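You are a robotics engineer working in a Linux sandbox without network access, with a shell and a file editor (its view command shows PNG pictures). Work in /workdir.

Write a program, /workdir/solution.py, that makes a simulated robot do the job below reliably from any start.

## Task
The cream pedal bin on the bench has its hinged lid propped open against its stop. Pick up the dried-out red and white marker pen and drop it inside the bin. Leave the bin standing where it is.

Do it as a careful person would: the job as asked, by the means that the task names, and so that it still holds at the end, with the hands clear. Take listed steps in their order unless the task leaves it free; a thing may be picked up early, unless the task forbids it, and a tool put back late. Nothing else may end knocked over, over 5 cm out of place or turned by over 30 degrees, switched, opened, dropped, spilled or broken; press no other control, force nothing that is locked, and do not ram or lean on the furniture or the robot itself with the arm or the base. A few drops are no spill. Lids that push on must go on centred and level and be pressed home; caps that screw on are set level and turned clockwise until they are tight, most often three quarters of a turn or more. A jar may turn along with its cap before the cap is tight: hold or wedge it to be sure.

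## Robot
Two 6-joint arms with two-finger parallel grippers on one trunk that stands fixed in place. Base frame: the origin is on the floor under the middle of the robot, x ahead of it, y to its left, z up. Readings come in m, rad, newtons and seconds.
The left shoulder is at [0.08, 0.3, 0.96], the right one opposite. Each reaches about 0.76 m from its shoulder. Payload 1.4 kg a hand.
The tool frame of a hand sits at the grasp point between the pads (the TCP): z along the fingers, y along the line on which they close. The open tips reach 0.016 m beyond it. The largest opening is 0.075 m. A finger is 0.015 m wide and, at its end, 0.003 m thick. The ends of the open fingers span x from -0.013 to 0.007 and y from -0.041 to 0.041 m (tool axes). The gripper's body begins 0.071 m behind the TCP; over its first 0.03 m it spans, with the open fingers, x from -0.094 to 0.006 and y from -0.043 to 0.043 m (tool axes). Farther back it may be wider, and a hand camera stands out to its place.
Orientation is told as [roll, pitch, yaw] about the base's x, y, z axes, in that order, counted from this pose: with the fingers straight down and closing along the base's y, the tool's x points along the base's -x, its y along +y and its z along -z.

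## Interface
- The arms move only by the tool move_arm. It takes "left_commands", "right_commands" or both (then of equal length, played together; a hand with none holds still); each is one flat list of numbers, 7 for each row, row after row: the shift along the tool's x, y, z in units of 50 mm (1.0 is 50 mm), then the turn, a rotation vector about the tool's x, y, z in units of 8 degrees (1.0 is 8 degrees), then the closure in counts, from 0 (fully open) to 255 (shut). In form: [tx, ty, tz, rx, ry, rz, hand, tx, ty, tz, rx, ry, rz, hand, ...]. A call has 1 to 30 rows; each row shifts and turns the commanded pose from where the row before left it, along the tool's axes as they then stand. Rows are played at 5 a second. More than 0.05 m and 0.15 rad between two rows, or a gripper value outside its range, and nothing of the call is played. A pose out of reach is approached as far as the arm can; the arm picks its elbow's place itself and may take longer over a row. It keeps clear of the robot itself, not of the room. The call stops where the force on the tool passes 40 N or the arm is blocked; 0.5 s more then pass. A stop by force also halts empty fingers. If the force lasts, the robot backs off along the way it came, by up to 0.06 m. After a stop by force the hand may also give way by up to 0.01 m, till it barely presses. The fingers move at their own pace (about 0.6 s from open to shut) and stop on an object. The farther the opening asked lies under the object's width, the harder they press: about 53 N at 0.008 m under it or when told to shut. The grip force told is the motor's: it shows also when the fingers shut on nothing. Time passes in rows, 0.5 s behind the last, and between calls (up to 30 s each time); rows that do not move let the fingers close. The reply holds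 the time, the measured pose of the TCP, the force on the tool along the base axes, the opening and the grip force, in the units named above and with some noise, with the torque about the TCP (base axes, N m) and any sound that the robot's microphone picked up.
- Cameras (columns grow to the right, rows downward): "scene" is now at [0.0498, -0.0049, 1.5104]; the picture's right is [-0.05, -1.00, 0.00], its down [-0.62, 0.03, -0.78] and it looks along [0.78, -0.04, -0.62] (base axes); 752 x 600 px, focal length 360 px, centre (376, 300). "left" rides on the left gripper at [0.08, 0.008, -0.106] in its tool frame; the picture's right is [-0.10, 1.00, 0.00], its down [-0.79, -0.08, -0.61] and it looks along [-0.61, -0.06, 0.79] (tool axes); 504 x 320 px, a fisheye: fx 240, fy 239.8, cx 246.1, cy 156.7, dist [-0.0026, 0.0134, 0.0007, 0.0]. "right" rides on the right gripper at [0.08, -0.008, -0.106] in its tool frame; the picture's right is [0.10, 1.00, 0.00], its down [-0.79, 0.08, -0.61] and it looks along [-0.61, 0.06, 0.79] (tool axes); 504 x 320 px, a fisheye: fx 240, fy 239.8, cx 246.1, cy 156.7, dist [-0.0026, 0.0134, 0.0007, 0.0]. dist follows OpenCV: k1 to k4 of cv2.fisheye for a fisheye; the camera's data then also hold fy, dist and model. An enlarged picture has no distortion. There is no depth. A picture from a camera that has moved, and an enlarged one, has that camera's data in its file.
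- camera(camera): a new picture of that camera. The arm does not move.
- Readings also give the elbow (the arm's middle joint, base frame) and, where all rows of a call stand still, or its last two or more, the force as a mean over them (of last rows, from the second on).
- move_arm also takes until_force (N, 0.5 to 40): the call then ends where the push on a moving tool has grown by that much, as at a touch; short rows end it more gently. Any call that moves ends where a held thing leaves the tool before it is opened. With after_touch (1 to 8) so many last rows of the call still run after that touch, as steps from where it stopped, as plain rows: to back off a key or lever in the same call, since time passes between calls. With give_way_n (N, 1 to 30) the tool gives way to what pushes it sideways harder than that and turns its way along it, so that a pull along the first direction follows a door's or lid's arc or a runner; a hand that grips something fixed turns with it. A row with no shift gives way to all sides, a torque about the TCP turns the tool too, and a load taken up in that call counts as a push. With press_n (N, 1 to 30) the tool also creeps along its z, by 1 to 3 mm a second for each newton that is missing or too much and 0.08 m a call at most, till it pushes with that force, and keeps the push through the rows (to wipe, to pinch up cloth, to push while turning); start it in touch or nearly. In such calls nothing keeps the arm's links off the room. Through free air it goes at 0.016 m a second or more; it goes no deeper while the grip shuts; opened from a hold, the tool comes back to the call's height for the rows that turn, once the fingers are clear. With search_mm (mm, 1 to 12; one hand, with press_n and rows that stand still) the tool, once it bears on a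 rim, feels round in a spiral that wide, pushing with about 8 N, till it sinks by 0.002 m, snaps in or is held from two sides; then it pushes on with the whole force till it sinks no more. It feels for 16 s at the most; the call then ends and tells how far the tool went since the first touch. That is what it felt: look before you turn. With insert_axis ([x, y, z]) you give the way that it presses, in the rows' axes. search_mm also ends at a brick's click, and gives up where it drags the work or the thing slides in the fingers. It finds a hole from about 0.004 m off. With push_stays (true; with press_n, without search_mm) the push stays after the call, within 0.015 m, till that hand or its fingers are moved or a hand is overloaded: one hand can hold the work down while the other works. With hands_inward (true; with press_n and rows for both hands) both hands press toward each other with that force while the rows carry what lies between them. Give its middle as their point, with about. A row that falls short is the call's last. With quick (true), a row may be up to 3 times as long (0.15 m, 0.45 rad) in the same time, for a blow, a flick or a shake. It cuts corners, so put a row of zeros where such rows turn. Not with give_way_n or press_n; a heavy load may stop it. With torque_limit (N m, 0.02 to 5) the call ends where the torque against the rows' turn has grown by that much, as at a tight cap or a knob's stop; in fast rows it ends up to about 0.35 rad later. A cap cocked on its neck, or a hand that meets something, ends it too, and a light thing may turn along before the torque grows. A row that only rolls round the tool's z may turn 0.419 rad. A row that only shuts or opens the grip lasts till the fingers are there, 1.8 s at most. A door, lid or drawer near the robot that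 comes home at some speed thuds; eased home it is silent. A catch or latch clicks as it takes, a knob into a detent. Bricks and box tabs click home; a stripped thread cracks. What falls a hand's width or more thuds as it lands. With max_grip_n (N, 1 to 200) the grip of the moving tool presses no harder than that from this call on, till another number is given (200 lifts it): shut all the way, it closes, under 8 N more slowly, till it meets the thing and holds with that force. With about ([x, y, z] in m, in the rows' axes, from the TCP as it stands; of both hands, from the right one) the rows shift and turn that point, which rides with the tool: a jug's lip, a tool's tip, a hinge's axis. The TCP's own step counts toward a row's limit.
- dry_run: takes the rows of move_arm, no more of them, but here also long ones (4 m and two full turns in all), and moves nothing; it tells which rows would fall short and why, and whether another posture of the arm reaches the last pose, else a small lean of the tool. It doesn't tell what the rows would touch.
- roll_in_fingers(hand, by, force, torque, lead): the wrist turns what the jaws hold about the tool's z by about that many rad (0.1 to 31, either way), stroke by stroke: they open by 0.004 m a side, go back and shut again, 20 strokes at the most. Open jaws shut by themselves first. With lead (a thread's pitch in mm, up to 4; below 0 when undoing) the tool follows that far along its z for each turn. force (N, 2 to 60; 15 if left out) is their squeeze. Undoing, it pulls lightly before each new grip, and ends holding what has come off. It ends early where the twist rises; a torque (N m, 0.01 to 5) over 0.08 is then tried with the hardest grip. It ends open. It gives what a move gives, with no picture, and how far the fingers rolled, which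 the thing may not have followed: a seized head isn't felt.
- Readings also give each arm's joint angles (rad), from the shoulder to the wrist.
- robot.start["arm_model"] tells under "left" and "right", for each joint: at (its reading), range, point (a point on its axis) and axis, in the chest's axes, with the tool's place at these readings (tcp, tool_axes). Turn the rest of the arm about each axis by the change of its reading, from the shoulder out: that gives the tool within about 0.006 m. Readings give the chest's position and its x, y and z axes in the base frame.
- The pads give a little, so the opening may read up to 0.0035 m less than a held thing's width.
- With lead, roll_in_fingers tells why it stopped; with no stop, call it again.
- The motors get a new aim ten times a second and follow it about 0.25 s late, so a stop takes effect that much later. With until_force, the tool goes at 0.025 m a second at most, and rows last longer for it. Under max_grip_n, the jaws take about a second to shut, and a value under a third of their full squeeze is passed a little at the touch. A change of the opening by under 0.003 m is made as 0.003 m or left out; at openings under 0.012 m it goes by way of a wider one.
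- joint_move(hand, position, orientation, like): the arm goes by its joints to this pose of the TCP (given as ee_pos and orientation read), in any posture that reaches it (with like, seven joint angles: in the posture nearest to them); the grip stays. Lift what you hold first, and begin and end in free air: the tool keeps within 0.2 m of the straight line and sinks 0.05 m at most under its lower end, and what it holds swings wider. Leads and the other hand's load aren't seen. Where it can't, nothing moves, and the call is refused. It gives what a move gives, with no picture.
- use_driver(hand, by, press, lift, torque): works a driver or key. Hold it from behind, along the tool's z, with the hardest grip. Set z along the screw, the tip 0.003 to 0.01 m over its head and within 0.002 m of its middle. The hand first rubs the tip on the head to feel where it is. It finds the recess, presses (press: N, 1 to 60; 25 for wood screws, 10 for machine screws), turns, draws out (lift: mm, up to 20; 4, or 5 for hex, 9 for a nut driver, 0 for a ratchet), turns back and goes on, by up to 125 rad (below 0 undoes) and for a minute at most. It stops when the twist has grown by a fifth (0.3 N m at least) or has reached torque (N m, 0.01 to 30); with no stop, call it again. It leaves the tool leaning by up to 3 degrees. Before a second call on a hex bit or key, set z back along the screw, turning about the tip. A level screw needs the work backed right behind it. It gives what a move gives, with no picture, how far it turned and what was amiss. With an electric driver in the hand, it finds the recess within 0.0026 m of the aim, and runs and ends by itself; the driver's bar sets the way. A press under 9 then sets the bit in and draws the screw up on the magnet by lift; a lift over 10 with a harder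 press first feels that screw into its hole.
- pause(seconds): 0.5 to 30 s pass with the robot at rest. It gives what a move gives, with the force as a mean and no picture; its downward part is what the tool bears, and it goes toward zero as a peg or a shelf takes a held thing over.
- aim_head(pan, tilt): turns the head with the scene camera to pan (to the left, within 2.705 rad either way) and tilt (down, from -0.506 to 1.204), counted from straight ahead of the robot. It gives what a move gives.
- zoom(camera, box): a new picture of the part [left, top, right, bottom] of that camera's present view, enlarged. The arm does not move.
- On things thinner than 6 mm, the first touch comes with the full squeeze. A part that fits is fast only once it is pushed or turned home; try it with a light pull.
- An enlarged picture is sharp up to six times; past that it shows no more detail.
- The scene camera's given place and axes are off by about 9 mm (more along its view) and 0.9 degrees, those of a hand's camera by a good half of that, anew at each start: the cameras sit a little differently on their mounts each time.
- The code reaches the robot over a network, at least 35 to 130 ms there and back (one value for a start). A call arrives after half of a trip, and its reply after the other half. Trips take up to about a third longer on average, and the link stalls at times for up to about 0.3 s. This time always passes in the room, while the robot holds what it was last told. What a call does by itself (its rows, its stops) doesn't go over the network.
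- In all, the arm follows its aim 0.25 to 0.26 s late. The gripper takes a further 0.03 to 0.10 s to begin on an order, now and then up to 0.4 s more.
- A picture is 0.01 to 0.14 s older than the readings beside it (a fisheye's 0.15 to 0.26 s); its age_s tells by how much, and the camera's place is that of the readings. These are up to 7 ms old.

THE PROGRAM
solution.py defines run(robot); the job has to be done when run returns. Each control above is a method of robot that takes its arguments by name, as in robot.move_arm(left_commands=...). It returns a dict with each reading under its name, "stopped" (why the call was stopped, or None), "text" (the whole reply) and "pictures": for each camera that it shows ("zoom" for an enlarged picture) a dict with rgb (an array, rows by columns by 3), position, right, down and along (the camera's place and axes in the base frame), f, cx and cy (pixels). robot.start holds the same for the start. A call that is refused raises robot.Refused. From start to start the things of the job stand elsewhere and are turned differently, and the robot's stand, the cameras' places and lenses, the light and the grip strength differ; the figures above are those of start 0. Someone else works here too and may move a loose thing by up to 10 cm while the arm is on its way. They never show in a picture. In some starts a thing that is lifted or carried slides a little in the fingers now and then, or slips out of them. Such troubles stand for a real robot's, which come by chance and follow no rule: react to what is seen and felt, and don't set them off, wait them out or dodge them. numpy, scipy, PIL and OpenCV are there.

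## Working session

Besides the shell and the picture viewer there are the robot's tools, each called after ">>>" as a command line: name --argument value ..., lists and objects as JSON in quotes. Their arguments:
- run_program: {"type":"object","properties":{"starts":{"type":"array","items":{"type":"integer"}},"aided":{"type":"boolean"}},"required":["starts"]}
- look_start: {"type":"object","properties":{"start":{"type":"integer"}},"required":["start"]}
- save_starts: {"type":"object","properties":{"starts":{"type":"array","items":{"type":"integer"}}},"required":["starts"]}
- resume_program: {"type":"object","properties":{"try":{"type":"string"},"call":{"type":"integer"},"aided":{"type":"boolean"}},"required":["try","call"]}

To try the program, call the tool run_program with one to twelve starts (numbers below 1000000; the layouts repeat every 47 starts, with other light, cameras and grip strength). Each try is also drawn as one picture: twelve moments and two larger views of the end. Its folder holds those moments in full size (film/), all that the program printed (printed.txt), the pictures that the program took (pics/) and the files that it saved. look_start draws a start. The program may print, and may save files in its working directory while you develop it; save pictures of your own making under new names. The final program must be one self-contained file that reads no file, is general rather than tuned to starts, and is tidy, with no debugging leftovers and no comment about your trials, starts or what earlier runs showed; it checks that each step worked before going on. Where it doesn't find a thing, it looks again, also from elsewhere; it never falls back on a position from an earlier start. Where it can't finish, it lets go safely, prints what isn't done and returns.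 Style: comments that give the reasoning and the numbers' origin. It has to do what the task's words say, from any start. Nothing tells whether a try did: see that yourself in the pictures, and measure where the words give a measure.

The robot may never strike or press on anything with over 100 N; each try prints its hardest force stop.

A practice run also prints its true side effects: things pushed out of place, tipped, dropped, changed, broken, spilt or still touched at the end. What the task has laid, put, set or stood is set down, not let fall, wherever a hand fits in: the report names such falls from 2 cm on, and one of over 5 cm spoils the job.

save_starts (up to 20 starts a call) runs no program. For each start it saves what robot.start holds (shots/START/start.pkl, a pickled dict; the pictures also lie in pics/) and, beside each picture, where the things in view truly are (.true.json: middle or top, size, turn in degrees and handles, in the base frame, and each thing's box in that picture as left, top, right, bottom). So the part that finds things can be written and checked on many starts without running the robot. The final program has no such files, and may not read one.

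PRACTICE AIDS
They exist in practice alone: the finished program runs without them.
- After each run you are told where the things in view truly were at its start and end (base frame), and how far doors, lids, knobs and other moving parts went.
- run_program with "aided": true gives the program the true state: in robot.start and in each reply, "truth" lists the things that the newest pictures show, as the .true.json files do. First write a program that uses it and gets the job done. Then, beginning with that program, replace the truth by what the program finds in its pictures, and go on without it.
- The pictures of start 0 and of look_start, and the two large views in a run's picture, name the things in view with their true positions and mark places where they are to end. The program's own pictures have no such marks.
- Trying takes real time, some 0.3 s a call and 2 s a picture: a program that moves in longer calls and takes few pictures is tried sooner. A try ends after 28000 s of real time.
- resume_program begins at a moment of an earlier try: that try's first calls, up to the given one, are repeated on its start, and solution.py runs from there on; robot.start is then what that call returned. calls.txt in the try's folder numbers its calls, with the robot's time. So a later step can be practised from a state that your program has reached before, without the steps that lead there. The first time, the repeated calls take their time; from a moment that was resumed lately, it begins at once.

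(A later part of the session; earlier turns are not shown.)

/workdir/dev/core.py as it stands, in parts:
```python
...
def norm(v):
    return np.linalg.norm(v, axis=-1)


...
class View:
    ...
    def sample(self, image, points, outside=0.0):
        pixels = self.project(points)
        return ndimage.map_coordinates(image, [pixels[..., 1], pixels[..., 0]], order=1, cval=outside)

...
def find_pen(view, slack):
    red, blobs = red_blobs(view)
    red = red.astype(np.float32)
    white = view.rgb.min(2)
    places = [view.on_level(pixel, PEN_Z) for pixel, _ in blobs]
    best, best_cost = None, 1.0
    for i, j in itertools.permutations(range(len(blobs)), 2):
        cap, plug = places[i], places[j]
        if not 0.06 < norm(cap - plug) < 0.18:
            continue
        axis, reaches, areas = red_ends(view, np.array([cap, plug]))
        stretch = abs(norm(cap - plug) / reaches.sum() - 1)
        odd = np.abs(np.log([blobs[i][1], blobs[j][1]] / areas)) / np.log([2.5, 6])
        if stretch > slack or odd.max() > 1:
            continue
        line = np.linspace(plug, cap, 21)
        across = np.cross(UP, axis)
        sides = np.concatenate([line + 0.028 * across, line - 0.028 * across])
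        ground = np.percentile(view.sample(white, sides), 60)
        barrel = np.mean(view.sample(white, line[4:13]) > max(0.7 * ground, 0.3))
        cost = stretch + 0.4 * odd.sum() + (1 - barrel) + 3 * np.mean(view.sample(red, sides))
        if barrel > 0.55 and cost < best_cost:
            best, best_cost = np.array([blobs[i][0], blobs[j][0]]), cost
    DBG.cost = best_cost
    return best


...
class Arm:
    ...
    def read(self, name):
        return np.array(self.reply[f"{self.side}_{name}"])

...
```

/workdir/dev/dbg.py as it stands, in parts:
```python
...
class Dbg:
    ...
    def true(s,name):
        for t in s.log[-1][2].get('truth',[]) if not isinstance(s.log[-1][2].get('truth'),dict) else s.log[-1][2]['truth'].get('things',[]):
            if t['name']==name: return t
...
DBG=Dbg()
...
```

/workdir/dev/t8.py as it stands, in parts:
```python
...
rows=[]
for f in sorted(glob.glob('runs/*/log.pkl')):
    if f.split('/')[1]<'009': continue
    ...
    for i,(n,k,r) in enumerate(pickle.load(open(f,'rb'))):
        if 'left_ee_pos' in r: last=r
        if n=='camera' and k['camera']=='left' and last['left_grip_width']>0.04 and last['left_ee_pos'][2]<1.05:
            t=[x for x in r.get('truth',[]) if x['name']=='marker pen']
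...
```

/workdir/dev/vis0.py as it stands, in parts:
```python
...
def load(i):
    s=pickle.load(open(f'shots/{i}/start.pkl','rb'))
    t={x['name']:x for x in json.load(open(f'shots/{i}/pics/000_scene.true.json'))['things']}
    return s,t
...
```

>>> run_program --starts '[11,23,24,26,28,29,30,33,34]' --aided true

```text
start 11: the program ran to its end; ended at 47 s after 26 calls; force stops 0; side effects: none; picture: runs/019_start11/film.png
truly, at the start (base frame, m): marker pen middle [0.616, 0.165, 0.869], turned -127.0 degrees; pedal bin middle [0.633, -0.135, 1.032], turned -105.0 degrees; pedal middle [0.488, -0.096, 0.899], turned to -0.0 degrees (shut 0.0, open 6.0); rubber stamp middle [0.631, 0.295, 0.899], turned -90.0 degrees; cash drawer middle [0.667, 0.12, 0.749], slid to 0.0 (shut 0.0, open 0.27); left bench cupboard door middle [0.549, -0.341, 0.486], turned to 0.0 degrees (shut 0.0, open 108.0); butter cracker box middle [0.828, 0.357, 0.966], turned 84.0 degrees; ink pad lid middle [0.833, -0.225, 0.876], turned to -0.0 degrees (shut 0.0, open 180.0); chicken cracker box middle [0.824, 0.155, 0.927], turned 95.0 degrees
truly, at the end (base frame, m): marker pen middle [0.596, -0.11, 0.892], turned 144.0 degrees; pedal bin middle [0.633, -0.135, 1.032], turned -105.0 degrees; pedal middle [0.488, -0.096, 0.899], turned to -0.0 degrees (shut 0.0, open 6.0); rubber stamp middle [0.631, 0.295, 0.899], turned -90.0 degrees; left bench cupboard door middle [0.549, -0.341, 0.486], turned to 0.0 degrees (shut 0.0, open 108.0)
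truly, parts that move: pedal turns from 0 (shut) to 6 (open) degrees: -0 at the start, -0 to -0 on the way, -0 at the end; cash drawer slides from 0 (shut) to 270 (open) mm: 0 at the start, 0 to 0 on the way, 0 at the end; left bench cupboard door turns from 0 (shut) to 108 (open) degrees: 0 at the start, 0 to 0 on the way, 0 at the end; ink pad lid turns from 0 (shut) to 180 (open) degrees: -0 at the start, -0 to -0 on the way, -0 at the end; flap turns from 0 (shut) to 170 (open) degrees: -0 at the start, -0 to -0 on the way, -0 at the end; flap turns from 0 (shut) to 170 (open) degrees: -0 at the start, -0 to -0 on the way, -0 at the end; flap turns from 0 (shut) to 170 (open) degrees: -0 at the start, -0 to -0 on the way, -0 at the end; void key slides from 0 (shut) to 3 (open) mm: -0 at the start, -0 to -0 on the way, -0 at the end
survey [ 0. -7.] pen [0.6254 0.1584] [ 9. -7.]
grasp left along -0.03 p/l/s [-20.  12.   0.] gap 0.046 cost 1.7
  bench 0 7.6 pressed [-1. -4. 18.] F 7.2
  held [-28.   0.   2.] -160 -> -26.0 w 0.0156 true-read [ 13.  -6. -32.]
  rim 17 [-0. -5. 39.]
drop D 0.725 margin 0.042 gap 0.025 above 0.071 roll/pitch [ 0. 10.]
  DROP true r,z 0.052 1.271 true-est [ 21. -12. -11.] rest [-1.  3.  0.]
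   37.1 ['heard: thud']
The pen is in the bin.

start 23: the program ran to its end; ended at 51 s after 41 calls; force stops 0; side effects: none; picture: runs/019_start23/film.png
truly, at the start (base frame, m): marker pen middle [0.541, 0.208, 0.869], turned 137.0 degrees; pedal bin middle [0.59, -0.064, 1.032], turned -94.0 degrees; rubber stamp middle [0.581, 0.395, 0.899], turned -90.0 degrees; pedal middle [0.44, -0.052, 0.899], turned to -0.0 degrees (shut 0.0, open 6.0); cash drawer middle [0.617, 0.22, 0.749], slid to 0.0 (shut 0.0, open 0.27); chicken cracker box middle [0.774, 0.255, 0.927], turned 95.0 degrees; flap middle [0.774, 0.255, 0.994], turned to -0.0 degrees (shut 0.0, open 170.0); left bench cupboard door middle [0.499, -0.241, 0.486], turned to 0.0 degrees (shut 0.0, open 108.0); butter cracker box middle [0.778, 0.457, 0.966], turned 84.0 degrees; bench scale tare button middle [0.764, -0.505, 0.879], slid to -0.0 (shut 0.0, open 0.002); ink pad lid middle [0.783, -0.125, 0.876], turned to -0.0 degrees (shut 0.0, open 180.0); ink pad middle [0.784, -0.125, 0.865], turned -90.0 degrees; stock card middle [0.825, -0.26, 0.86], turned -93.0 degrees
truly, at the end (base frame, m): marker pen middle [0.632, -0.083, 0.893], turned 150.0 degrees; pedal bin middle [0.59, -0.064, 1.032], turned -94.0 degrees; pedal middle [0.44, -0.052, 0.899], turned to -0.0 degrees (shut 0.0, open 6.0); rubber stamp middle [0.581, 0.395, 0.899], turned -90.0 degrees; left bench cupboard door middle [0.499, -0.241, 0.486], turned to 0.0 degrees (shut 0.0, open 108.0); bench scale tare button middle [0.764, -0.505, 0.879], slid to -0.0 (shut 0.0, open 0.002); stock card middle [0.825, -0.26, 0.86], turned -93.0 degrees
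truly, parts that move: pedal turns from 0 (shut) to 6 (open) degrees: -0 at the start, -0 to -0 on the way, -0 at the end; cash drawer slides from 0 (shut) to 270 (open) mm: 0 at the start, 0 to 0 on the way, 0 at the end; flap turns from 0 (shut) to 170 (open) degrees: -0 at the start, -0 to -0 on the way, -0 at the end; left bench cupboard door turns from 0 (shut) to 108 (open) degrees: 0 at the start, 0 to 0 on the way, 0 at the end; bench scale tare button slides from 0 (shut) to 2 (open) mm: -0 at the start, -0 to -0 on the way, -0 at the end; ink pad lid turns from 0 (shut) to 180 (open) degrees: -0 at the start, -0 to -0 on the way, -0 at the end; flap turns from 0 (shut) to 170 (open) degrees: -0 at the start, -0 to -0 on the way, -0 at the end; flap turns from 0 (shut) to 170 (open) degrees: -0 at the start, -0 to -0 on the way, -0 at the end
survey [-14.  -2.] pen [0.5335 0.2059] [-8. -2.]
grasp left along -0.03 p/l/s [5. 6. 0.] gap 0.075 cost 0.4
  bench 1 -0.8 pressed [ 1. -2. 14.] F 7.1
  held [-30.  -0.  12.] -5 -> -29.0 w 0.0192 true-read [-6. -1. 11.]
  rim 18 None
  rim 20 [ 24.  -3. -17.]
drop D 0.656 margin 0.063 gap 0.033 above 0.058 roll/pitch [  0. -10.]
  DROP true r,z 0.026 1.261 true-est [ 10.   7. -10.] rest [-2. -2.  3.]
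   38.2 ['heard: thud']
survey [-14.  -2.] pen [0.9519 0.4363] [320. 519.]
Starting afresh: the pen is out of reach.
survey [-14.  -2.] pen [0.9524 0.4364] [320. 519.]
Starting afresh: the pen is out of reach.
survey [-14.  -2.] pen [0.9526 0.4364] [321. 519.]
Starting afresh: the pen is out of reach.
survey [-14.  -2.] pen [0.9526 0.4364] [321. 519.]
Starting afresh: the pen is out of reach.
survey [-14.  -2.] pen [0.9522 0.4365] [320. 519.]
Starting afresh: the pen is out of reach.
survey [-14.  -2.] pen [0.9526 0.4366] [321. 520.]
Starting afresh: the pen is out of reach.
survey [-14.  -2.] pen [0.9519 0.4363] [320. 519.]
Starting afresh: the pen is out of reach.
survey [-14.  -2.] pen [0.9523 0.4362] [320. 519.]
Not done: the pen is not in the bin.

start 24: the program ran to its end; ended at 45 s after 27 calls; force stops 0; side effects: none; picture: runs/019_start24/film.png
truly, at the start (base frame, m): marker pen middle [0.598, 0.191, 0.869], turned -156.0 degrees; pedal bin middle [0.621, -0.125, 1.032], turned -90.0 degrees; rubber stamp middle [0.581, 0.295, 0.899], turned -90.0 degrees; pedal middle [0.471, -0.125, 0.899], turned to -0.0 degrees (shut 0.0, open 6.0); cash drawer middle [0.617, 0.12, 0.749], slid to 0.0 (shut 0.0, open 0.27); butter cracker box middle [0.778, 0.357, 0.966], turned 84.0 degrees; chicken cracker box middle [0.774, 0.155, 0.927], turned 95.0 degrees; left bench cupboard door middle [0.499, -0.341, 0.486], turned to 0.0 degrees (shut 0.0, open 108.0); flap middle [0.774, 0.155, 0.994], turned to -0.0 degrees (shut 0.0, open 170.0); flap middle [0.778, 0.357, 1.072], turned to -0.0 degrees (shut 0.0, open 170.0); stock card middle [0.825, -0.36, 0.86], turned -93.0 degrees
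truly, at the end (base frame, m): marker pen middle [0.653, -0.161, 0.894], turned 141.0 degrees; pedal bin middle [0.621, -0.125, 1.032], turned -90.0 degrees; pedal middle [0.471, -0.125, 0.899], turned to -0.0 degrees (shut 0.0, open 6.0); rubber stamp middle [0.581, 0.295, 0.899], turned -90.0 degrees; left bench cupboard door middle [0.499, -0.341, 0.486], turned to 0.0 degrees (shut 0.0, open 108.0); stock card middle [0.825, -0.36, 0.86], turned -93.0 degrees
truly, parts that move: pedal turns from 0 (shut) to 6 (open) degrees: -0 at the start, -0 to -0 on the way, -0 at the end; cash drawer slides from 0 (shut) to 270 (open) mm: 0 at the start, 0 to 0 on the way, 0 at the end; left bench cupboard door turns from 0 (shut) to 108 (open) degrees: 0 at the start, 0 to 0 on the way, 0 at the end; flap turns from 0 (shut) to 170 (open) degrees: -0 at the start, -0 to -0 on the way, -0 at the end; flap turns from 0 (shut) to 170 (open) degrees: -0 at the start, -0 to -0 on the way, -0 at the end; flap turns from 0 (shut) to 170 (open) degrees: -0 at the start, -0 to -0 on the way, -0 at the end; void key slides from 0 (shut) to 3 (open) mm: -0 at the start, -0 to -0 on the way, -0 at the end; clear key slides from 0 (shut) to 3 (open) mm: -0 at the start, -0 to -0 on the way, -0 at the end
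survey [-2.  3.] pen [0.599  0.1926] [1. 2.]
grasp left along -0.03 p/l/s [25.  3.  0.] gap 0.035 cost 1.0
  bench 1 0.8 pressed [ 3. -3. 16.] F 6.2
  held [-27.  -0.  24.] -25 -> -33.0 w 0.0165 true-read [  0.  -5. -20.]
  rim 18 [-2.  3. 15.]
drop D 0.707 margin 0.053 gap 0.031 above 0.085 roll/pitch [0.  2.5]
  DROP true r,z 0.037 1.277 true-est [  1.  -6. -17.] rest [-2. -1. -1.]
   35.2 ['heard: thud']
The pen is in the bin.

start 26: the program ran to its end; ended at 51 s after 43 calls; force stops 0; side effects: none; picture: runs/019_start26/film.png
truly, at the start (base frame, m): marker pen middle [0.565, 0.1, 0.869], turned 142.0 degrees; pedal bin middle [0.623, -0.13, 1.032], turned -89.0 degrees; pedal middle [0.473, -0.132, 0.899], turned to -0.0 degrees (shut 0.0, open 6.0); rubber stamp middle [0.631, 0.295, 0.899], turned -90.0 degrees; cash drawer middle [0.667, 0.12, 0.749], slid to 0.0 (shut 0.0, open 0.27); left bench cupboard door middle [0.549, -0.341, 0.486], turned to 0.0 degrees (shut 0.0, open 108.0); butter cracker box middle [0.828, 0.357, 0.966], turned 84.0 degrees; ink pad lid middle [0.833, -0.225, 0.876], turned to -0.0 degrees (shut 0.0, open 180.0)
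truly, at the end (base frame, m): pedal bin middle [0.623, -0.13, 1.032], turned -89.0 degrees; pedal middle [0.473, -0.132, 0.899], turned to -0.0 degrees (shut 0.0, open 6.0); left bench cupboard door middle [0.549, -0.341, 0.486], turned to 0.0 degrees (shut 0.0, open 108.0); rubber stamp middle [0.631, 0.295, 0.899], turned -90.0 degrees
truly, parts that move: pedal turns from 0 (shut) to 6 (open) degrees: -0 at the start, -0 to -0 on the way, -0 at the end; cash drawer slides from 0 (shut) to 270 (open) mm: 0 at the start, 0 to 0 on the way, 0 at the end; left bench cupboard door turns from 0 (shut) to 108 (open) degrees: 0 at the start, 0 to 0 on the way, 0 at the end; ink pad lid turns from 0 (shut) to 180 (open) degrees: -0 at the start, -0 to -0 on the way, -0 at the end; flap turns from 0 (shut) to 170 (open) degrees: -0 at the start, -0 to -0 on the way, -0 at the end; flap turns from 0 (shut) to 170 (open) degrees: -0 at the start, -0 to -0 on the way, -0 at the end; flap turns from 0 (shut) to 170 (open) degrees: -0 at the start, -0 to -0 on the way, -0 at the end; void key slides from 0 (shut) to 3 (open) mm: -0 at the start, -0 to -0 on the way, -0 at the end
survey [-6. -2.] pen [0.5671 0.0975] [ 2. -2.]
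grasp left along 0.0 p/l/s [25. -3. 10.] gap 0.024 cost 4.1
  bench 1 -4.7 pressed [ 1.  1. 10.] F 3.7
  held [ 0. -0. 11.] -25 -> -8.0 w 0.0154 true-read [-13.   1.   5.]
  rim 18 None
  rim 20 None
  rim 22 [ 21.   3. -13.]
drop D 0.712 margin 0.052 gap 0.022 above 0.051 roll/pitch [0. 0.]
  DROP true r,z 0.045 1.249 true-est [ -8.   0. -14.] rest [-3. -3.  2.]
   39.2 ['heard: thud']
survey [-6. -2.] pen [1.0232 0.3138] [371. 469.]
Starting afresh: the pen is out of reach.
survey [-6. -2.] pen [1.0233 0.3138] [371. 469.]
Starting afresh: the pen is out of reach.
survey [-6. -2.] pen [1.0235 0.3139] [371. 469.]
Starting afresh: the pen is out of reach.
survey [-6. -2.] pen [1.0238 0.314 ] [372. 469.]
Starting afresh: the pen is out of reach.
survey [-6. -2.] pen [1.0239 0.314 ] [372. 469.]
Starting afresh: the pen is out of reach.
survey [-6. -2.] pen [1.0237 0.3138] [372. 469.]
Starting afresh: the pen is out of reach.
survey [-6. -2.] pen [1.0235 0.3138] [372. 469.]
Starting afresh: the pen is out of reach.
survey [-6. -2.] pen [1.0233 0.3138] [371. 469.]
Not done: the pen is not in the bin.

start 28: the program ran to its end; ended at 45 s after 26 calls; force stops 0; side effects: none; picture: runs/019_start28/film.png
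truly, at the start (base frame, m): marker pen middle [0.516, 0.158, 0.869], turned -94.0 degrees; pedal bin middle [0.621, -0.125, 1.032], turned -90.0 degrees; rubber stamp middle [0.581, 0.295, 0.899], turned -90.0 degrees; pedal middle [0.471, -0.125, 0.899], turned to -0.0 degrees (shut 0.0, open 6.0); cash drawer middle [0.617, 0.12, 0.749], slid to 0.0 (shut 0.0, open 0.27); butter cracker box middle [0.778, 0.357, 0.966], turned 84.0 degrees; chicken cracker box middle [0.774, 0.155, 0.927], turned 95.0 degrees; left bench cupboard door middle [0.499, -0.341, 0.486], turned to 0.0 degrees (shut 0.0, open 108.0); flap middle [0.774, 0.155, 0.994], turned to -0.0 degrees (shut 0.0, open 170.0); flap middle [0.778, 0.357, 1.072], turned to -0.0 degrees (shut 0.0, open 170.0); stock card middle [0.825, -0.36, 0.86], turned -93.0 degrees
truly, at the end (base frame, m): marker pen middle [0.586, -0.097, 0.951], turned -35.0 degrees; pedal bin middle [0.621, -0.125, 1.032], turned -90.0 degrees; pedal middle [0.471, -0.125, 0.899], turned to -0.0 degrees (shut 0.0, open 6.0); rubber stamp middle [0.581, 0.295, 0.899], turned -90.0 degrees; left bench cupboard door middle [0.499, -0.341, 0.486], turned to 0.0 degrees (shut 0.0, open 108.0); stock card middle [0.825, -0.36, 0.86], turned -93.0 degrees
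truly, parts that move: pedal turns from 0 (shut) to 6 (open) degrees: -0 at the start, -0 to -0 on the way, -0 at the end; cash drawer slides from 0 (shut) to 270 (open) mm: 0 at the start, 0 to 0 on the way, 0 at the end; left bench cupboard door turns from 0 (shut) to 108 (open) degrees: 0 at the start, 0 to 0 on the way, 0 at the end; flap turns from 0 (shut) to 170 (open) degrees: -0 at the start, -0 to -0 on the way, -0 at the end; flap turns from 0 (shut) to 170 (open) degrees: -0 at the start, -0 to -0 on the way, -0 at the end; flap turns from 0 (shut) to 170 (open) degrees: -0 at the start, -0 to -0 on the way, -0 at the end; ink pad lid turns from 0 (shut) to 180 (open) degrees: -0 at the start, -0 to -0 on the way, -0 at the end; pedal bin lid turns from 0 (shut) to 94 (open) degrees: 94 at the start, 94 to 94 on the way, 94 at the end
survey [-5.  5.] pen [0.5192 0.1654] [3. 7.]
grasp left along -0.03 p/l/s [0. 6. 0.] gap 0.046 cost 0.5
  bench 0 1.2 pressed [-0. -0. 11.] F 5.3
  held [-30.  -0.   8.] 180 -> -29.0 w 0.0157 true-read [  7.  -4. -18.]
  rim 17 [ 2. -3. 18.]
drop D 0.709 margin 0.056 gap 0.031 above 0.073 roll/pitch [0.  2.5]
  DROP true r,z 0.046 1.278 true-est [13. -4. -6.] rest [-1.  1.  1.]
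   35.4 ['heard: thud']
The pen is in the bin.

start 29: the program ran to its end; ended at 61 s after 36 calls; force stops 0; side effects: none; picture: runs/019_start29/film.png
truly, at the start (base frame, m): marker pen middle [0.591, 0.169, 0.869], turned 22.0 degrees; pedal bin middle [0.671, -0.125, 1.032], turned -90.0 degrees; pedal middle [0.521, -0.125, 0.899], turned to -0.0 degrees (shut 0.0, open 6.0); rubber stamp middle [0.631, 0.295, 0.899], turned -90.0 degrees; cash drawer middle [0.667, 0.12, 0.749], slid to 0.0 (shut 0.0, open 0.27); left bench cupboard door middle [0.549, -0.341, 0.486], turned to 0.0 degrees (shut 0.0, open 108.0); butter cracker box middle [0.828, 0.357, 0.966], turned 84.0 degrees
truly, at the end (base frame, m): marker pen middle [0.7, -0.158, 0.893], turned -37.0 degrees; pedal bin middle [0.671, -0.125, 1.032], turned -90.0 degrees; pedal middle [0.521, -0.125, 0.899], turned to -0.0 degrees (shut 0.0, open 6.0); left bench cupboard door middle [0.549, -0.341, 0.486], turned to 0.0 degrees (shut 0.0, open 108.0); rubber stamp middle [0.631, 0.295, 0.899], turned -90.0 degrees
truly, parts that move: pedal turns from 0 (shut) to 6 (open) degrees: -0 at the start, -0 to -0 on the way, -0 at the end; cash drawer slides from 0 (shut) to 270 (open) mm: 0 at the start, 0 to 0 on the way, 0 at the end; left bench cupboard door turns from 0 (shut) to 108 (open) degrees: 0 at the start, 0 to 0 on the way, 0 at the end; flap turns from 0 (shut) to 170 (open) degrees: -0 at the start, -0 to -0 on the way, -0 at the end; flap turns from 0 (shut) to 170 (open) degrees: -0 at the start, -0 to -0 on the way, -0 at the end; flap turns from 0 (shut) to 170 (open) degrees: -0 at the start, -0 to -0 on the way, -0 at the end; flap turns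 from 0 (shut) to 170 (open) degrees: -0 at the start, -0 to -0 on the way, -0 at the end; pedal bin lid turns from 0 (shut) to 94 (open) degrees: 94 at the start, 94 to 94 on the way, 94 at the end
survey [15.  3.] pen [0.6083 0.1744] [17.  5.]
grasp left along -0.03 p/l/s [15. -3.  0.] gap 0.04 cost 0.5
  by cap
  sight 7 [0.5028 0.1933] moved [  3. -59.]
Starting afresh: the pen is no longer where it was seen.
survey [14.  3.] pen [0.6005 0.2277] [17.  6.]
grasp left along -0.03 p/l/s [35.  3.  0.] gap 0.044 cost 1.3
  bench 1 -0.8 pressed [ 1. -2. 14.] F 6.4
  held [-25.  -0.  30.] 145 -> -28.0 w 0.0154 true-read [ 3.  0. -3.]
  rim 25 None
  rim 27 [5. 6. 2.]
drop D 0.744 margin 0.042 gap 0.029 above 0.079 roll/pitch [0.  7.5]
  DROP true r,z 0.042 1.287 true-est [ 1. -6. -3.] rest [-2. -1.  2.]
   51.0 ['heard: thud']
The pen is in the bin.

start 30: the program ran to its end; ended at 57 s after 32 calls; force stops 0; side effects: none; picture: runs/019_start30/film.png
truly, at the start (base frame, m): marker pen middle [0.498, 0.21, 0.869], turned -48.0 degrees; pedal bin middle [0.621, -0.025, 1.032], turned -90.0 degrees; rubber stamp middle [0.581, 0.395, 0.899], turned -90.0 degrees; cash drawer middle [0.617, 0.22, 0.749], slid to 0.0 (shut 0.0, open 0.27); pedal middle [0.471, -0.025, 0.899], turned to -0.0 degrees (shut 0.0, open 6.0); chicken cracker box middle [0.774, 0.255, 0.927], turned 95.0 degrees; flap middle [0.774, 0.255, 0.994], turned to -0.0 degrees (shut 0.0, open 170.0); left bench cupboard door middle [0.499, -0.241, 0.486], turned to 0.0 degrees (shut 0.0, open 108.0); butter cracker box middle [0.778, 0.457, 0.966], turned 84.0 degrees; bench scale tare button middle [0.764, -0.505, 0.879], slid to -0.0 (shut 0.0, open 0.002); stock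 card middle [0.825, -0.26, 0.86], turned -93.0 degrees
truly, at the end (base frame, m): marker pen middle [0.647, -0.065, 0.892], turned -35.0 degrees; pedal bin middle [0.621, -0.025, 1.032], turned -90.0 degrees; pedal middle [0.471, -0.025, 0.899], turned to -0.0 degrees (shut 0.0, open 6.0); rubber stamp middle [0.581, 0.395, 0.899], turned -90.0 degrees; left bench cupboard door middle [0.499, -0.241, 0.486], turned to 0.0 degrees (shut 0.0, open 108.0); bench scale tare button middle [0.764, -0.505, 0.879], slid to -0.0 (shut 0.0, open 0.002); stock card middle [0.825, -0.26, 0.86], turned -93.0 degrees
truly, parts that move: cash drawer slides from 0 (shut) to 270 (open) mm: 0 at the start, 0 to 0 on the way, 0 at the end; pedal turns from 0 (shut) to 6 (open) degrees: -0 at the start, -0 to -0 on the way, -0 at the end; flap turns from 0 (shut) to 170 (open) degrees: -0 at the start, -0 to -0 on the way, -0 at the end; left bench cupboard door turns from 0 (shut) to 108 (open) degrees: 0 at the start, 0 to 0 on the way, 0 at the end; bench scale tare button slides from 0 (shut) to 2 (open) mm: -0 at the start, -0 to -0 on the way, -0 at the end; flap turns from 0 (shut) to 170 (open) degrees: -0 at the start, -0 to -0 on the way, -0 at the end; flap turns from 0 (shut) to 170 (open) degrees: -0 at the start, -0 to -0 on the way, -0 at the end; flap turns from 0 (shut) to 170 (open) degrees: -0 at the start, -0 to -0 on the way, -0 at the end
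survey [-1.  4.] pen [0.4988 0.2144] [1. 4.]
grasp left along -0.03 p/l/s [5. 0. 0.] gap 0.063 cost 0.2
  sight 7 [0.5427 0.1691] moved [-41.  21.]
Starting afresh: the pen is no longer where it was seen.
survey [-1.  4.] pen [0.5445 0.1826] [2. 5.]
grasp left along -0.03 p/l/s [25.  0.  0.] gap 0.061 cost 0.7
  bench 0 1.5 pressed [ 2.  2. 11.] F 6.3
  held [-27.  -0.  23.] 155 -> -27.0 w 0.0156 true-read [  2.  -2. -18.]
  rim 24 [ 1. -4. 16.]
drop D 0.657 margin 0.061 gap 0.031 above 0.065 roll/pitch [ 0.  -7.5]
  DROP true r,z 0.018 1.262 true-est [  3. -10. -14.] rest [-2.  1.  1.]
   48.1 ['heard: thud']
The pen is in the bin.

start 33: the program ran to its end; ended at 47 s after 27 calls; force stops 0; side effects: none; picture: runs/019_start33/film.png
truly, at the start (base frame, m): marker pen middle [0.503, 0.067, 0.869], turned 16.0 degrees; pedal bin middle [0.521, -0.125, 1.032], turned -90.0 degrees; rubber stamp middle [0.481, 0.295, 0.899], turned -90.0 degrees; pedal middle [0.371, -0.125, 0.899], turned to -0.0 degrees (shut 0.0, open 6.0); cash drawer middle [0.517, 0.12, 0.749], slid to 0.0 (shut 0.0, open 0.27); butter cracker box middle [0.678, 0.357, 0.966], turned 84.0 degrees; chicken cracker box middle [0.674, 0.155, 0.927], turned 95.0 degrees; flap middle [0.674, 0.155, 0.994], turned to -0.0 degrees (shut 0.0, open 170.0); flap middle [0.678, 0.357, 1.072], turned to -0.0 degrees (shut 0.0, open 170.0); graham cracker box middle [0.768, 0.327, 0.955], turned 94.0 degrees; saltine cracker box middle [0.716, 0.509, 0.983], turned -89.0 degrees; flap middle [0.768, 0.327, 1.05], turned to -0.0 degrees (shut 0.0, open 170.0); coin middle [0.67, -0.11, 0.861], turned 60.0 degrees; left bench cupboard door middle [0.399, -0.341, 0.486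], turned to 0.0 degrees (shut 0.0, open 108.0); stock card middle [0.725, -0.36, 0.86], turned -93.0 degrees; top bench drawer unit drawer middle [0.608, 0.64, 0.736], slid to 0.0 (shut 0.0, open 0.495)
truly, at the end (base frame, m): marker pen middle [0.52, -0.172, 0.892], turned -65.0 degrees; pedal bin middle [0.521, -0.125, 1.032], turned -90.0 degrees; pedal middle [0.371, -0.125, 0.899], turned to -0.0 degrees (shut 0.0, open 6.0); rubber stamp middle [0.481, 0.295, 0.899], turned -90.0 degrees; left bench cupboard door middle [0.399, -0.341, 0.486], turned to 0.0 degrees (shut 0.0, open 108.0); saltine cracker box middle [0.716, 0.509, 0.983], turned -89.0 degrees; top bench drawer unit drawer middle [0.608, 0.64, 0.736], slid to 0.0 (shut 0.0, open 0.495); butter cracker box middle [0.678, 0.357, 0.966], turned 84.0 degrees; flap middle [0.678, 0.357, 1.072], turned to -0.0 degrees (shut 0.0, open 170.0); stock card middle [0.725, -0.36, 0.86], turned -93.0 degrees; flap middle [0.716, 0.509, 1.107], turned to -0.0 degrees (shut 0.0, open 170.0)
truly, parts that move: pedal turns from 0 (shut) to 6 (open) degrees: -0 at the start, -0 to -0 on the way, -0 at the end; cash drawer slides from 0 (shut) to 270 (open) mm: 0 at the start, 0 to 0 on the way, 0 at the end; flap turns from 0 (shut) to 170 (open) degrees: -0 at the start, -0 to -0 on the way, -0 at the end; flap turns from 0 (shut) to 170 (open) degrees: -0 at the start, -0 to -0 on the way, -0 at the end; flap turns from 0 (shut) to 170 (open) degrees: -0 at the start, -0 to -0 on the way, -0 at the end; left bench cupboard door turns from 0 (shut) to 108 (open) degrees: 0 at the start, 0 to 0 on the way, 0 at the end; top bench drawer unit drawer slides from 0 (shut) to 495 (open) mm: 0 at the start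, 0 to 0 on the way, 0 at the end; flap turns from 0 (shut) to 170 (open) degrees: -0 at the start, -0 to -0 on the way, -0 at the end
survey [  9. -10.] pen [0.5156 0.0572] [ 13. -10.]
grasp left along -0.03 p/l/s [  0. -12.   0.] gap 0.029 cost 1.8
  bench 0 2.6 pressed [ 4.  0. 13.] F 5.1
  held [-30.   0.   9.] 180 -> -25.0 w 0.0156 true-read [ 4. -6. -4.]
  rim 17 None
  rim 19 [ 2.  0. -1.]
drop D 0.631 margin 0.066 gap 0.033 above 0.056 roll/pitch [  0. -10.]
  DROP true r,z 0.03 1.26 true-est [  9. -11.  -8.] rest [-1.  1.  2.]
   37.7 ['heard: thud']
The pen is in the bin.

start 34: the program ran to its end; ended at 47 s after 26 calls; force stops 0; side effects: none; picture: runs/019_start34/film.png
truly, at the start (base frame, m): marker pen middle [0.465, 0.101, 0.869], turned -155.0 degrees; pedal bin middle [0.571, -0.175, 1.032], turned -90.0 degrees; rubber stamp middle [0.531, 0.245, 0.899], turned -90.0 degrees; pedal middle [0.421, -0.175, 0.899], turned to -0.0 degrees (shut 0.0, open 6.0); cash drawer middle [0.567, 0.07, 0.749], slid to 0.0 (shut 0.0, open 0.27); butter cracker box middle [0.728, 0.307, 0.966], turned 84.0 degrees; flap middle [0.728, 0.307, 1.072], turned to -0.0 degrees (shut 0.0, open 170.0); chicken cracker box middle [0.724, 0.105, 0.927], turned 95.0 degrees; flap middle [0.724, 0.105, 0.994], turned to -0.0 degrees (shut 0.0, open 170.0); saltine cracker box middle [0.766, 0.459, 0.983], turned -89.0 degrees; top bench drawer unit drawer middle [0.658, 0.59, 0.736], slid to 0.0 (shut 0.0, open 0.495); graham cracker box middle [0.818, 0.277, 0.955], turned 94.0 degrees; left bench cupboard door middle [0.449, -0.391, 0.486], turned to 0.0 degrees (shut 0.0, open 108.0)
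truly, at the end (base frame, m): marker pen middle [0.593, -0.199, 0.893], turned 139.0 degrees; pedal bin middle [0.571, -0.175, 1.032], turned -90.0 degrees; pedal middle [0.421, -0.175, 0.899], turned to -0.0 degrees (shut 0.0, open 6.0); rubber stamp middle [0.531, 0.245, 0.899], turned -90.0 degrees; left bench cupboard door middle [0.449, -0.391, 0.486], turned to 0.0 degrees (shut 0.0, open 108.0); top bench drawer unit drawer middle [0.658, 0.59, 0.736], slid to 0.0 (shut 0.0, open 0.495)
truly, parts that move: pedal turns from 0 (shut) to 6 (open) degrees: -0 at the start, -0 to -0 on the way, -0 at the end; cash drawer slides from 0 (shut) to 270 (open) mm: 0 at the start, 0 to 0 on the way, 0 at the end; flap turns from 0 (shut) to 170 (open) degrees: -0 at the start, -0 to -0 on the way, -0 at the end; flap turns from 0 (shut) to 170 (open) degrees: -0 at the start, -0 to -0 on the way, -0 at the end; top bench drawer unit drawer slides from 0 (shut) to 495 (open) mm: 0 at the start, 0 to 0 on the way, 0 at the end; left bench cupboard door turns from 0 (shut) to 108 (open) degrees: 0 at the start, 0 to 0 on the way, 0 at the end; flap turns from 0 (shut) to 170 (open) degrees: -0 at the start, -0 to -0 on the way, -0 at the end; flap turns from 0 (shut) to 170 (open) degrees: -0 at the start, -0 to -0 on the way, -0 at the end
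survey [-2.  2.] pen [0.4679 0.1022] [3. 1.]
grasp left along -0.03 p/l/s [5. 0. 0.] gap 0.055 cost 0.2
  bench 0 0.3 pressed [ 0. -2. 10.] F 5.4
  held [-30.   0.  10.] -5 -> -33.0 w 0.019 true-read [ 3. -0. -3.]
  rim 17 [16. -5. -1.]
drop D 0.709 margin 0.059 gap 0.032 above 0.074 roll/pitch [0. 0.]
  DROP true r,z 0.032 1.273 true-est [18. -3. -8.] rest [-1. -3. -3.]
   36.4 ['heard: thud']
The pen is in the bin.
```

View /workdir/runs/019_start26/film.png

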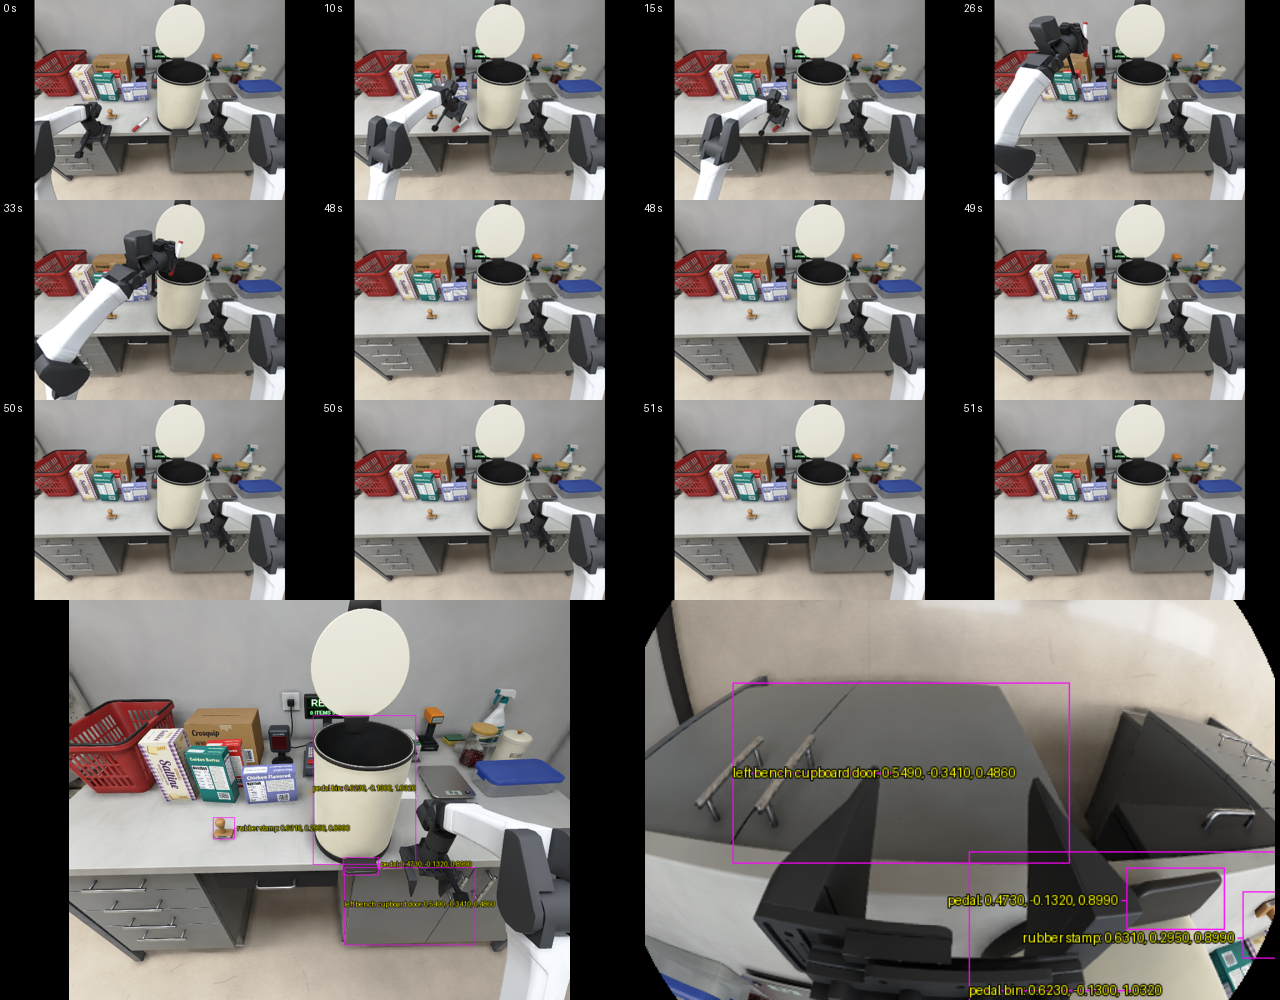

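```bash
cd /workdir && cat > dev/t9.py <<'E'
import pickle,sys
exec(open('dev/core.py').read()+open('dev/dbg.py').read())
ims=[]
for d in ('019_start23','019_start26'):
    log=pickle.load(open(f'runs/{d}/log.pkl','rb'))
    for i,(n,k,r) in enumerate(log):
        if n=='zoom':
            p=r['pictures']['zoom']; v=View(p); px=find_pen(v,0.2); im=p['rgb'][:,:,::-1].copy(); print(d,i,k,im.shape,px,DBG.cost,[t for t in r['truth'] if t['name']=='marker pen'])
            if px is not None:
                for q in px: cv2.circle(im,tuple(q.astype(int)),9,(0,255,0),1)
            ims.append(cv2.resize(im,(752,600))); break
    print([(i,t['centre'],t['tilt']) for i,(n,k,r) in enumerate(log) for t in r.get('truth',[]) if t['name']=='marker pen'][-8:])
cv2.imwrite('dev/o.png',np.hstack(ims))
E
python dev/t9.py
```

```text
019_start23 27 {'camera': 'scene', 'box': [156, 257, 457, 497]} (600, 752, 3) [[237.7239   8.2761]
 [210.7846  56.8769]] 0.6938808346994139 [{'name': 'marker pen', 'centre': [0.632, -0.083, 0.893], 'size': [0.135, 0.02, 0.018], 'yaw': 150.0, 'tilt': 0, 'foot_top_z': [0.884, 0.902]}]
[(34, [0.632, -0.083, 0.893], 0), (35, [0.632, -0.083, 0.893], 0), (36, [0.632, -0.083, 0.893], 0), (37, [0.632, -0.083, 0.893], 0), (38, [0.632, -0.083, 0.893], 0), (39, [0.632, -0.083, 0.893], 0), (40, [0.632, -0.083, 0.893], 0), (41, [0.632, -0.083, 0.893], 0)]
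019_start26 29 {'camera': 'scene', 'box': [161, 237, 462, 477]} (600, 752, 3) [[247.9621  14.3744]
 [232.7007  71.4307]] 0.35296377965994796 [{'name': 'marker pen', 'centre': [0.652, -0.155, 0.893], 'size': [0.135, 0.02, 0.018], 'yaw': 143.0, 'tilt': 0, 'foot_top_z': [0.884, 0.902]}]
[(36, [0.652, -0.155, 0.893], 0), (37, [0.652, -0.155, 0.893], 0), (38, [0.652, -0.155, 0.893], 0), (39, [0.652, -0.155, 0.893], 0), (40, [0.652, -0.155, 0.893], 0), (41, [0.652, -0.155, 0.893], 0), (42, [0.652, -0.155, 0.893], 0), (43, [0.652, -0.155, 0.893], 0)]
```

View /workdir/dev/o.png

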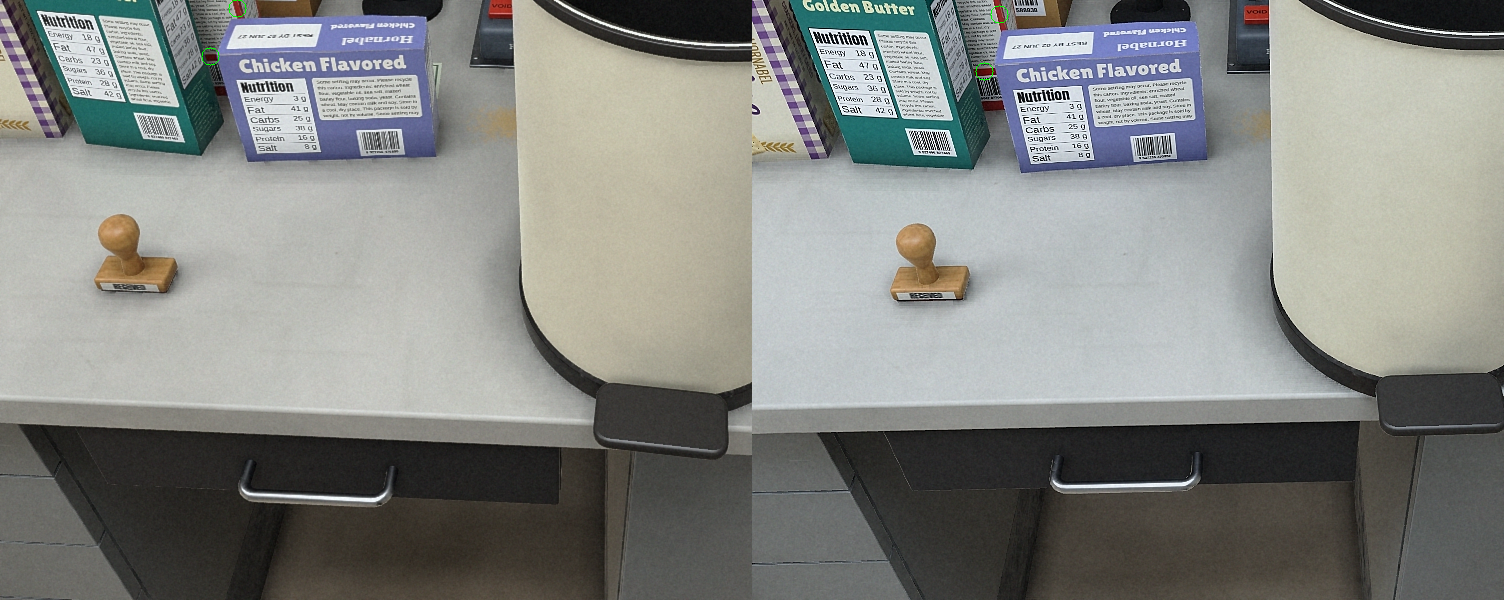

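```bash
cd /workdir && cat > dev/t11.py <<'E'
import pickle,glob,sys
src=open('dev/core.py').read()
src=src.replace("        if barrel > 0.55 and cost < best_cost:","""        C=np.stack([view.sample(view.rgb[...,c],sides) for c in range(3)],-1).reshape(2,21,3)
        level=np.median(C,axis=(1,2),keepdims=True)
        bare=np.mean(np.abs(C/level-1).max(2)<0.15,axis=1)
        if barrel>0.55 and cost<1.3: CAND.append(((cap+plug)/2,cost,bare.max(),level.ravel()[bare.argmax()]))
        if barrel > 0.55 and cost < best_cost:""")
exec(src+open('dev/dbg.py').read())
T={'scene':[],'zoom':[],'left':[]};F={'scene':[],'zoom':[],'left':[]}
for f in sorted(glob.glob('runs/*/log.pkl')):
    if f.split('/')[1]<'009': continue
    seen=set()
    for i,(n,k,r) in enumerate(pickle.load(open(f,'rb'))):
        if 'left_ee_pos' in r: last=r
        if n in('camera','zoom'):
            name='zoom' if n=='zoom' else k['camera']
            if name=='left' and not(last['left_grip_width']>0.04 and last['left_ee_pos'][2]<1.05): continue
            t=[x for x in r.get('truth',[]) if x['name']=='marker pen']; key=(name,str(k),str(t and t[0]['centre']))
            if name!='left' and key in seen: continue
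            seen.add(key); CAND=[]; find_pen(View(r['pictures'][name]),0.35 if name=='left' else 0.2)
            for p,c,b,l in CAND:
                (T if t and norm(p-t[0]['centre'])<0.06 else F)[name].append((c,b,l,*p[:2]))
np.set_printoptions(precision=2)
for k in T:
    print(k,'true',len(T[k])); print(np.percentile(T[k],[0,2,10,50,100],axis=0)[:,:3].T); print('false',np.array(F[k]))
E
python dev/t11.py
```

```text
scene true 54
[[0.07 0.08 0.1  0.16 0.39]
 [1.   1.   1.   1.   1.  ]
 [0.97 0.99 1.04 1.12 1.19]]
false [[0.48 0.57 0.64 1.03 0.3 ]
 [0.68 0.57 0.64 1.03 0.3 ]
 [0.78 0.57 0.61 0.9  0.35]
 [0.29 0.48 0.62 0.96 0.31]
 [0.63 0.33 0.53 0.95 0.33]
 [0.42 0.43 0.6  0.99 0.37]
 [0.23 0.52 0.56 0.95 0.26]
 [0.48 0.43 0.62 0.93 0.3 ]
 [0.64 0.71 0.55 1.87 1.55]
 [0.27 0.57 0.64 0.95 0.32]
 [0.29 0.33 0.61 0.93 0.35]
 [0.94 0.24 0.49 0.82 0.3 ]]
zoom true 1
[[0.13 0.13 0.13 0.13 0.13]
 [1.   1.   1.   1.   1.  ]
 [0.99 0.99 0.99 0.99 0.99]]
false [[0.69 0.1  0.57 0.97 0.45]
 [0.35 0.38 0.58 1.02 0.31]]
left true 118
[[0.04 0.07 0.09 0.22 0.71]
 [0.14 0.25 0.33 0.81 1.  ]
 [0.34 0.51 0.67 0.86 1.19]]
false [[0.56 0.67 1.06 0.72 0.28]
 [1.25 0.14 0.55 0.69 1.03]
 [1.24 0.   0.35 0.89 1.58]
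 [1.04 0.   0.31 0.91 1.62]
 [0.99 0.   0.53 0.91 1.62]]
```

```bash
cd /workdir && sed -i 's/bare=np.mean(np.abs(C\/level-1).max(2)<0.15,axis=1)/bare=np.mean(C.min(2)>0.75,axis=1)/' dev/t11.py && python dev/t11.py
```

```text
scene true 54
[[0.07 0.08 0.1  0.16 0.39]
 [1.   1.   1.   1.   1.  ]
 [0.97 0.99 1.04 1.12 1.19]]
false [[0.48 0.52 0.95 1.03 0.3 ]
 [0.68 0.52 0.95 1.03 0.3 ]
 [0.78 0.71 0.86 0.9  0.35]
 [0.29 0.43 0.73 0.96 0.31]
 [0.63 0.52 0.99 0.95 0.33]
 [0.42 0.52 0.85 0.99 0.37]
 [0.23 0.48 0.93 0.95 0.26]
 [0.48 0.43 0.85 0.93 0.3 ]
 [0.64 0.   0.17 1.87 1.55]
 [0.27 0.43 0.82 0.95 0.32]
 [0.29 0.14 0.61 0.93 0.35]
 [0.94 0.48 0.93 0.82 0.3 ]]
zoom true 1
[[0.13 0.13 0.13 0.13 0.13]
 [1.   1.   1.   1.   1.  ]
 [0.99 0.99 0.99 0.99 0.99]]
false [[0.69 0.48 0.94 0.97 0.45]
 [0.35 0.48 0.85 1.02 0.31]]
left true 118
[[0.04 0.07 0.09 0.22 0.71]
 [0.14 0.29 0.41 1.   1.  ]
 [0.24 0.41 0.71 0.87 1.16]]
false [[0.56 0.86 1.06 0.72 0.28]
 [1.25 0.14 0.57 0.69 1.03]
 [1.24 0.   0.35 0.89 1.58]
 [1.04 0.   0.31 0.91 1.62]
 [0.99 0.   0.53 0.91 1.62]]
```

```bash
cd /workdir && python - <<'E'
import json,pickle,numpy as np
Y=[];Z=[]
for i in range(36):
    t={x['name']:x for x in json.load(open(f'shots/{i}/pics/000_scene.true.json'))['things']}
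    s=pickle.load(open(f'shots/{i}/start.pkl','rb'))
    Y.append(t['pedal bin']['yaw']); Z.append((t['pedal bin']['foot_top_z'][0],*s['chest position'],*s['head pan, tilt']))
print(sorted(Y)); print(np.min(Z,0),np.max(Z,0))
print(s['arm_model']['left'])
E
cat runs/009_start0/printed.txt | tail -5
```

```text
[-105.0, -98.0, -94.0, -90.0, -90.0, -90.0, -90.0, -90.0, -90.0, -90.0, -90.0, -90.0, -90.0, -90.0, -90.0, -90.0, -90.0, -90.0, -90.0, -90.0, -90.0, -90.0, -90.0, -90.0, -90.0, -90.0, -90.0, -90.0, -90.0, -90.0, -90.0, -90.0, -89.0, -89.0, -85.0, -80.0]
[ 8.600e-01 -2.000e-04 -3.000e-04  9.597e-01 -5.430e-01  5.410e-01] [8.600e-01 2.000e-04 2.000e-04 9.602e-01 3.050e-01 8.150e-01]
{'at': [0.00419, 0.46618, 0.0, 1.62734, 1.04667, 1.56382, -0.00489], 'range': [[-2.58309, 3.01942], [-1.53589, 2.05949], [0.0, 0.0], [0.03491, 3.05433], [-1.53589, 1.53589], [0.03491, 3.10669], [-2.05949, 2.05949]], 'point': [[0.06, 0.3, -0.0409], [0.08, 0.2999, 0.0], [0.08, 0.2999, 0.0], [0.1987, 0.2994, 0.2358], [0.4409, 0.2983, 0.1655], [0.4805, 0.2982, 0.0915], [0.4411, 0.2981, 0.0562]], 'axis': [[0.0, 0.0, -1.0], [0.0043, 1.0, 0.0], [0.0, 0.0, 0.0], [0.0043, 1.0, 0.0], [0.0043, 1.0, 0.0], [1.0, -0.0043, 0.0014], [-0.0013, 0.0071, 1.0]], 'slides': [False, False, False, False, False, False, False], 'tcp': [0.3972, 0.2976, -0.0749], 'tool_axes': [[-1.0, 0.0091, -0.0014], [0.0091, 0.9999, -0.007], [0.0013, -0.0071, -1.0]]}
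route gap 0.0707 ends 0.0707 0.1263 cost 0.2114 0.2114
  t 41.6 pos [0.3281 0.5525 1.0062] err [24.2  1.4  2.3] [ 2.7 -2.3 -3.5] F [5.  4.6 2.9] w 0.0505  
  t 42.8 pos [0.3059 0.5543 1.003 ] err [ 2.   3.2 -0.9] [ 0.2  0.1 -0.3] F [2.8 2.7 0.2] w 0.0505  
survey bin [ 0.6628 -0.0724] [-8.  3.] pen None None
The pen is in the bin.
```

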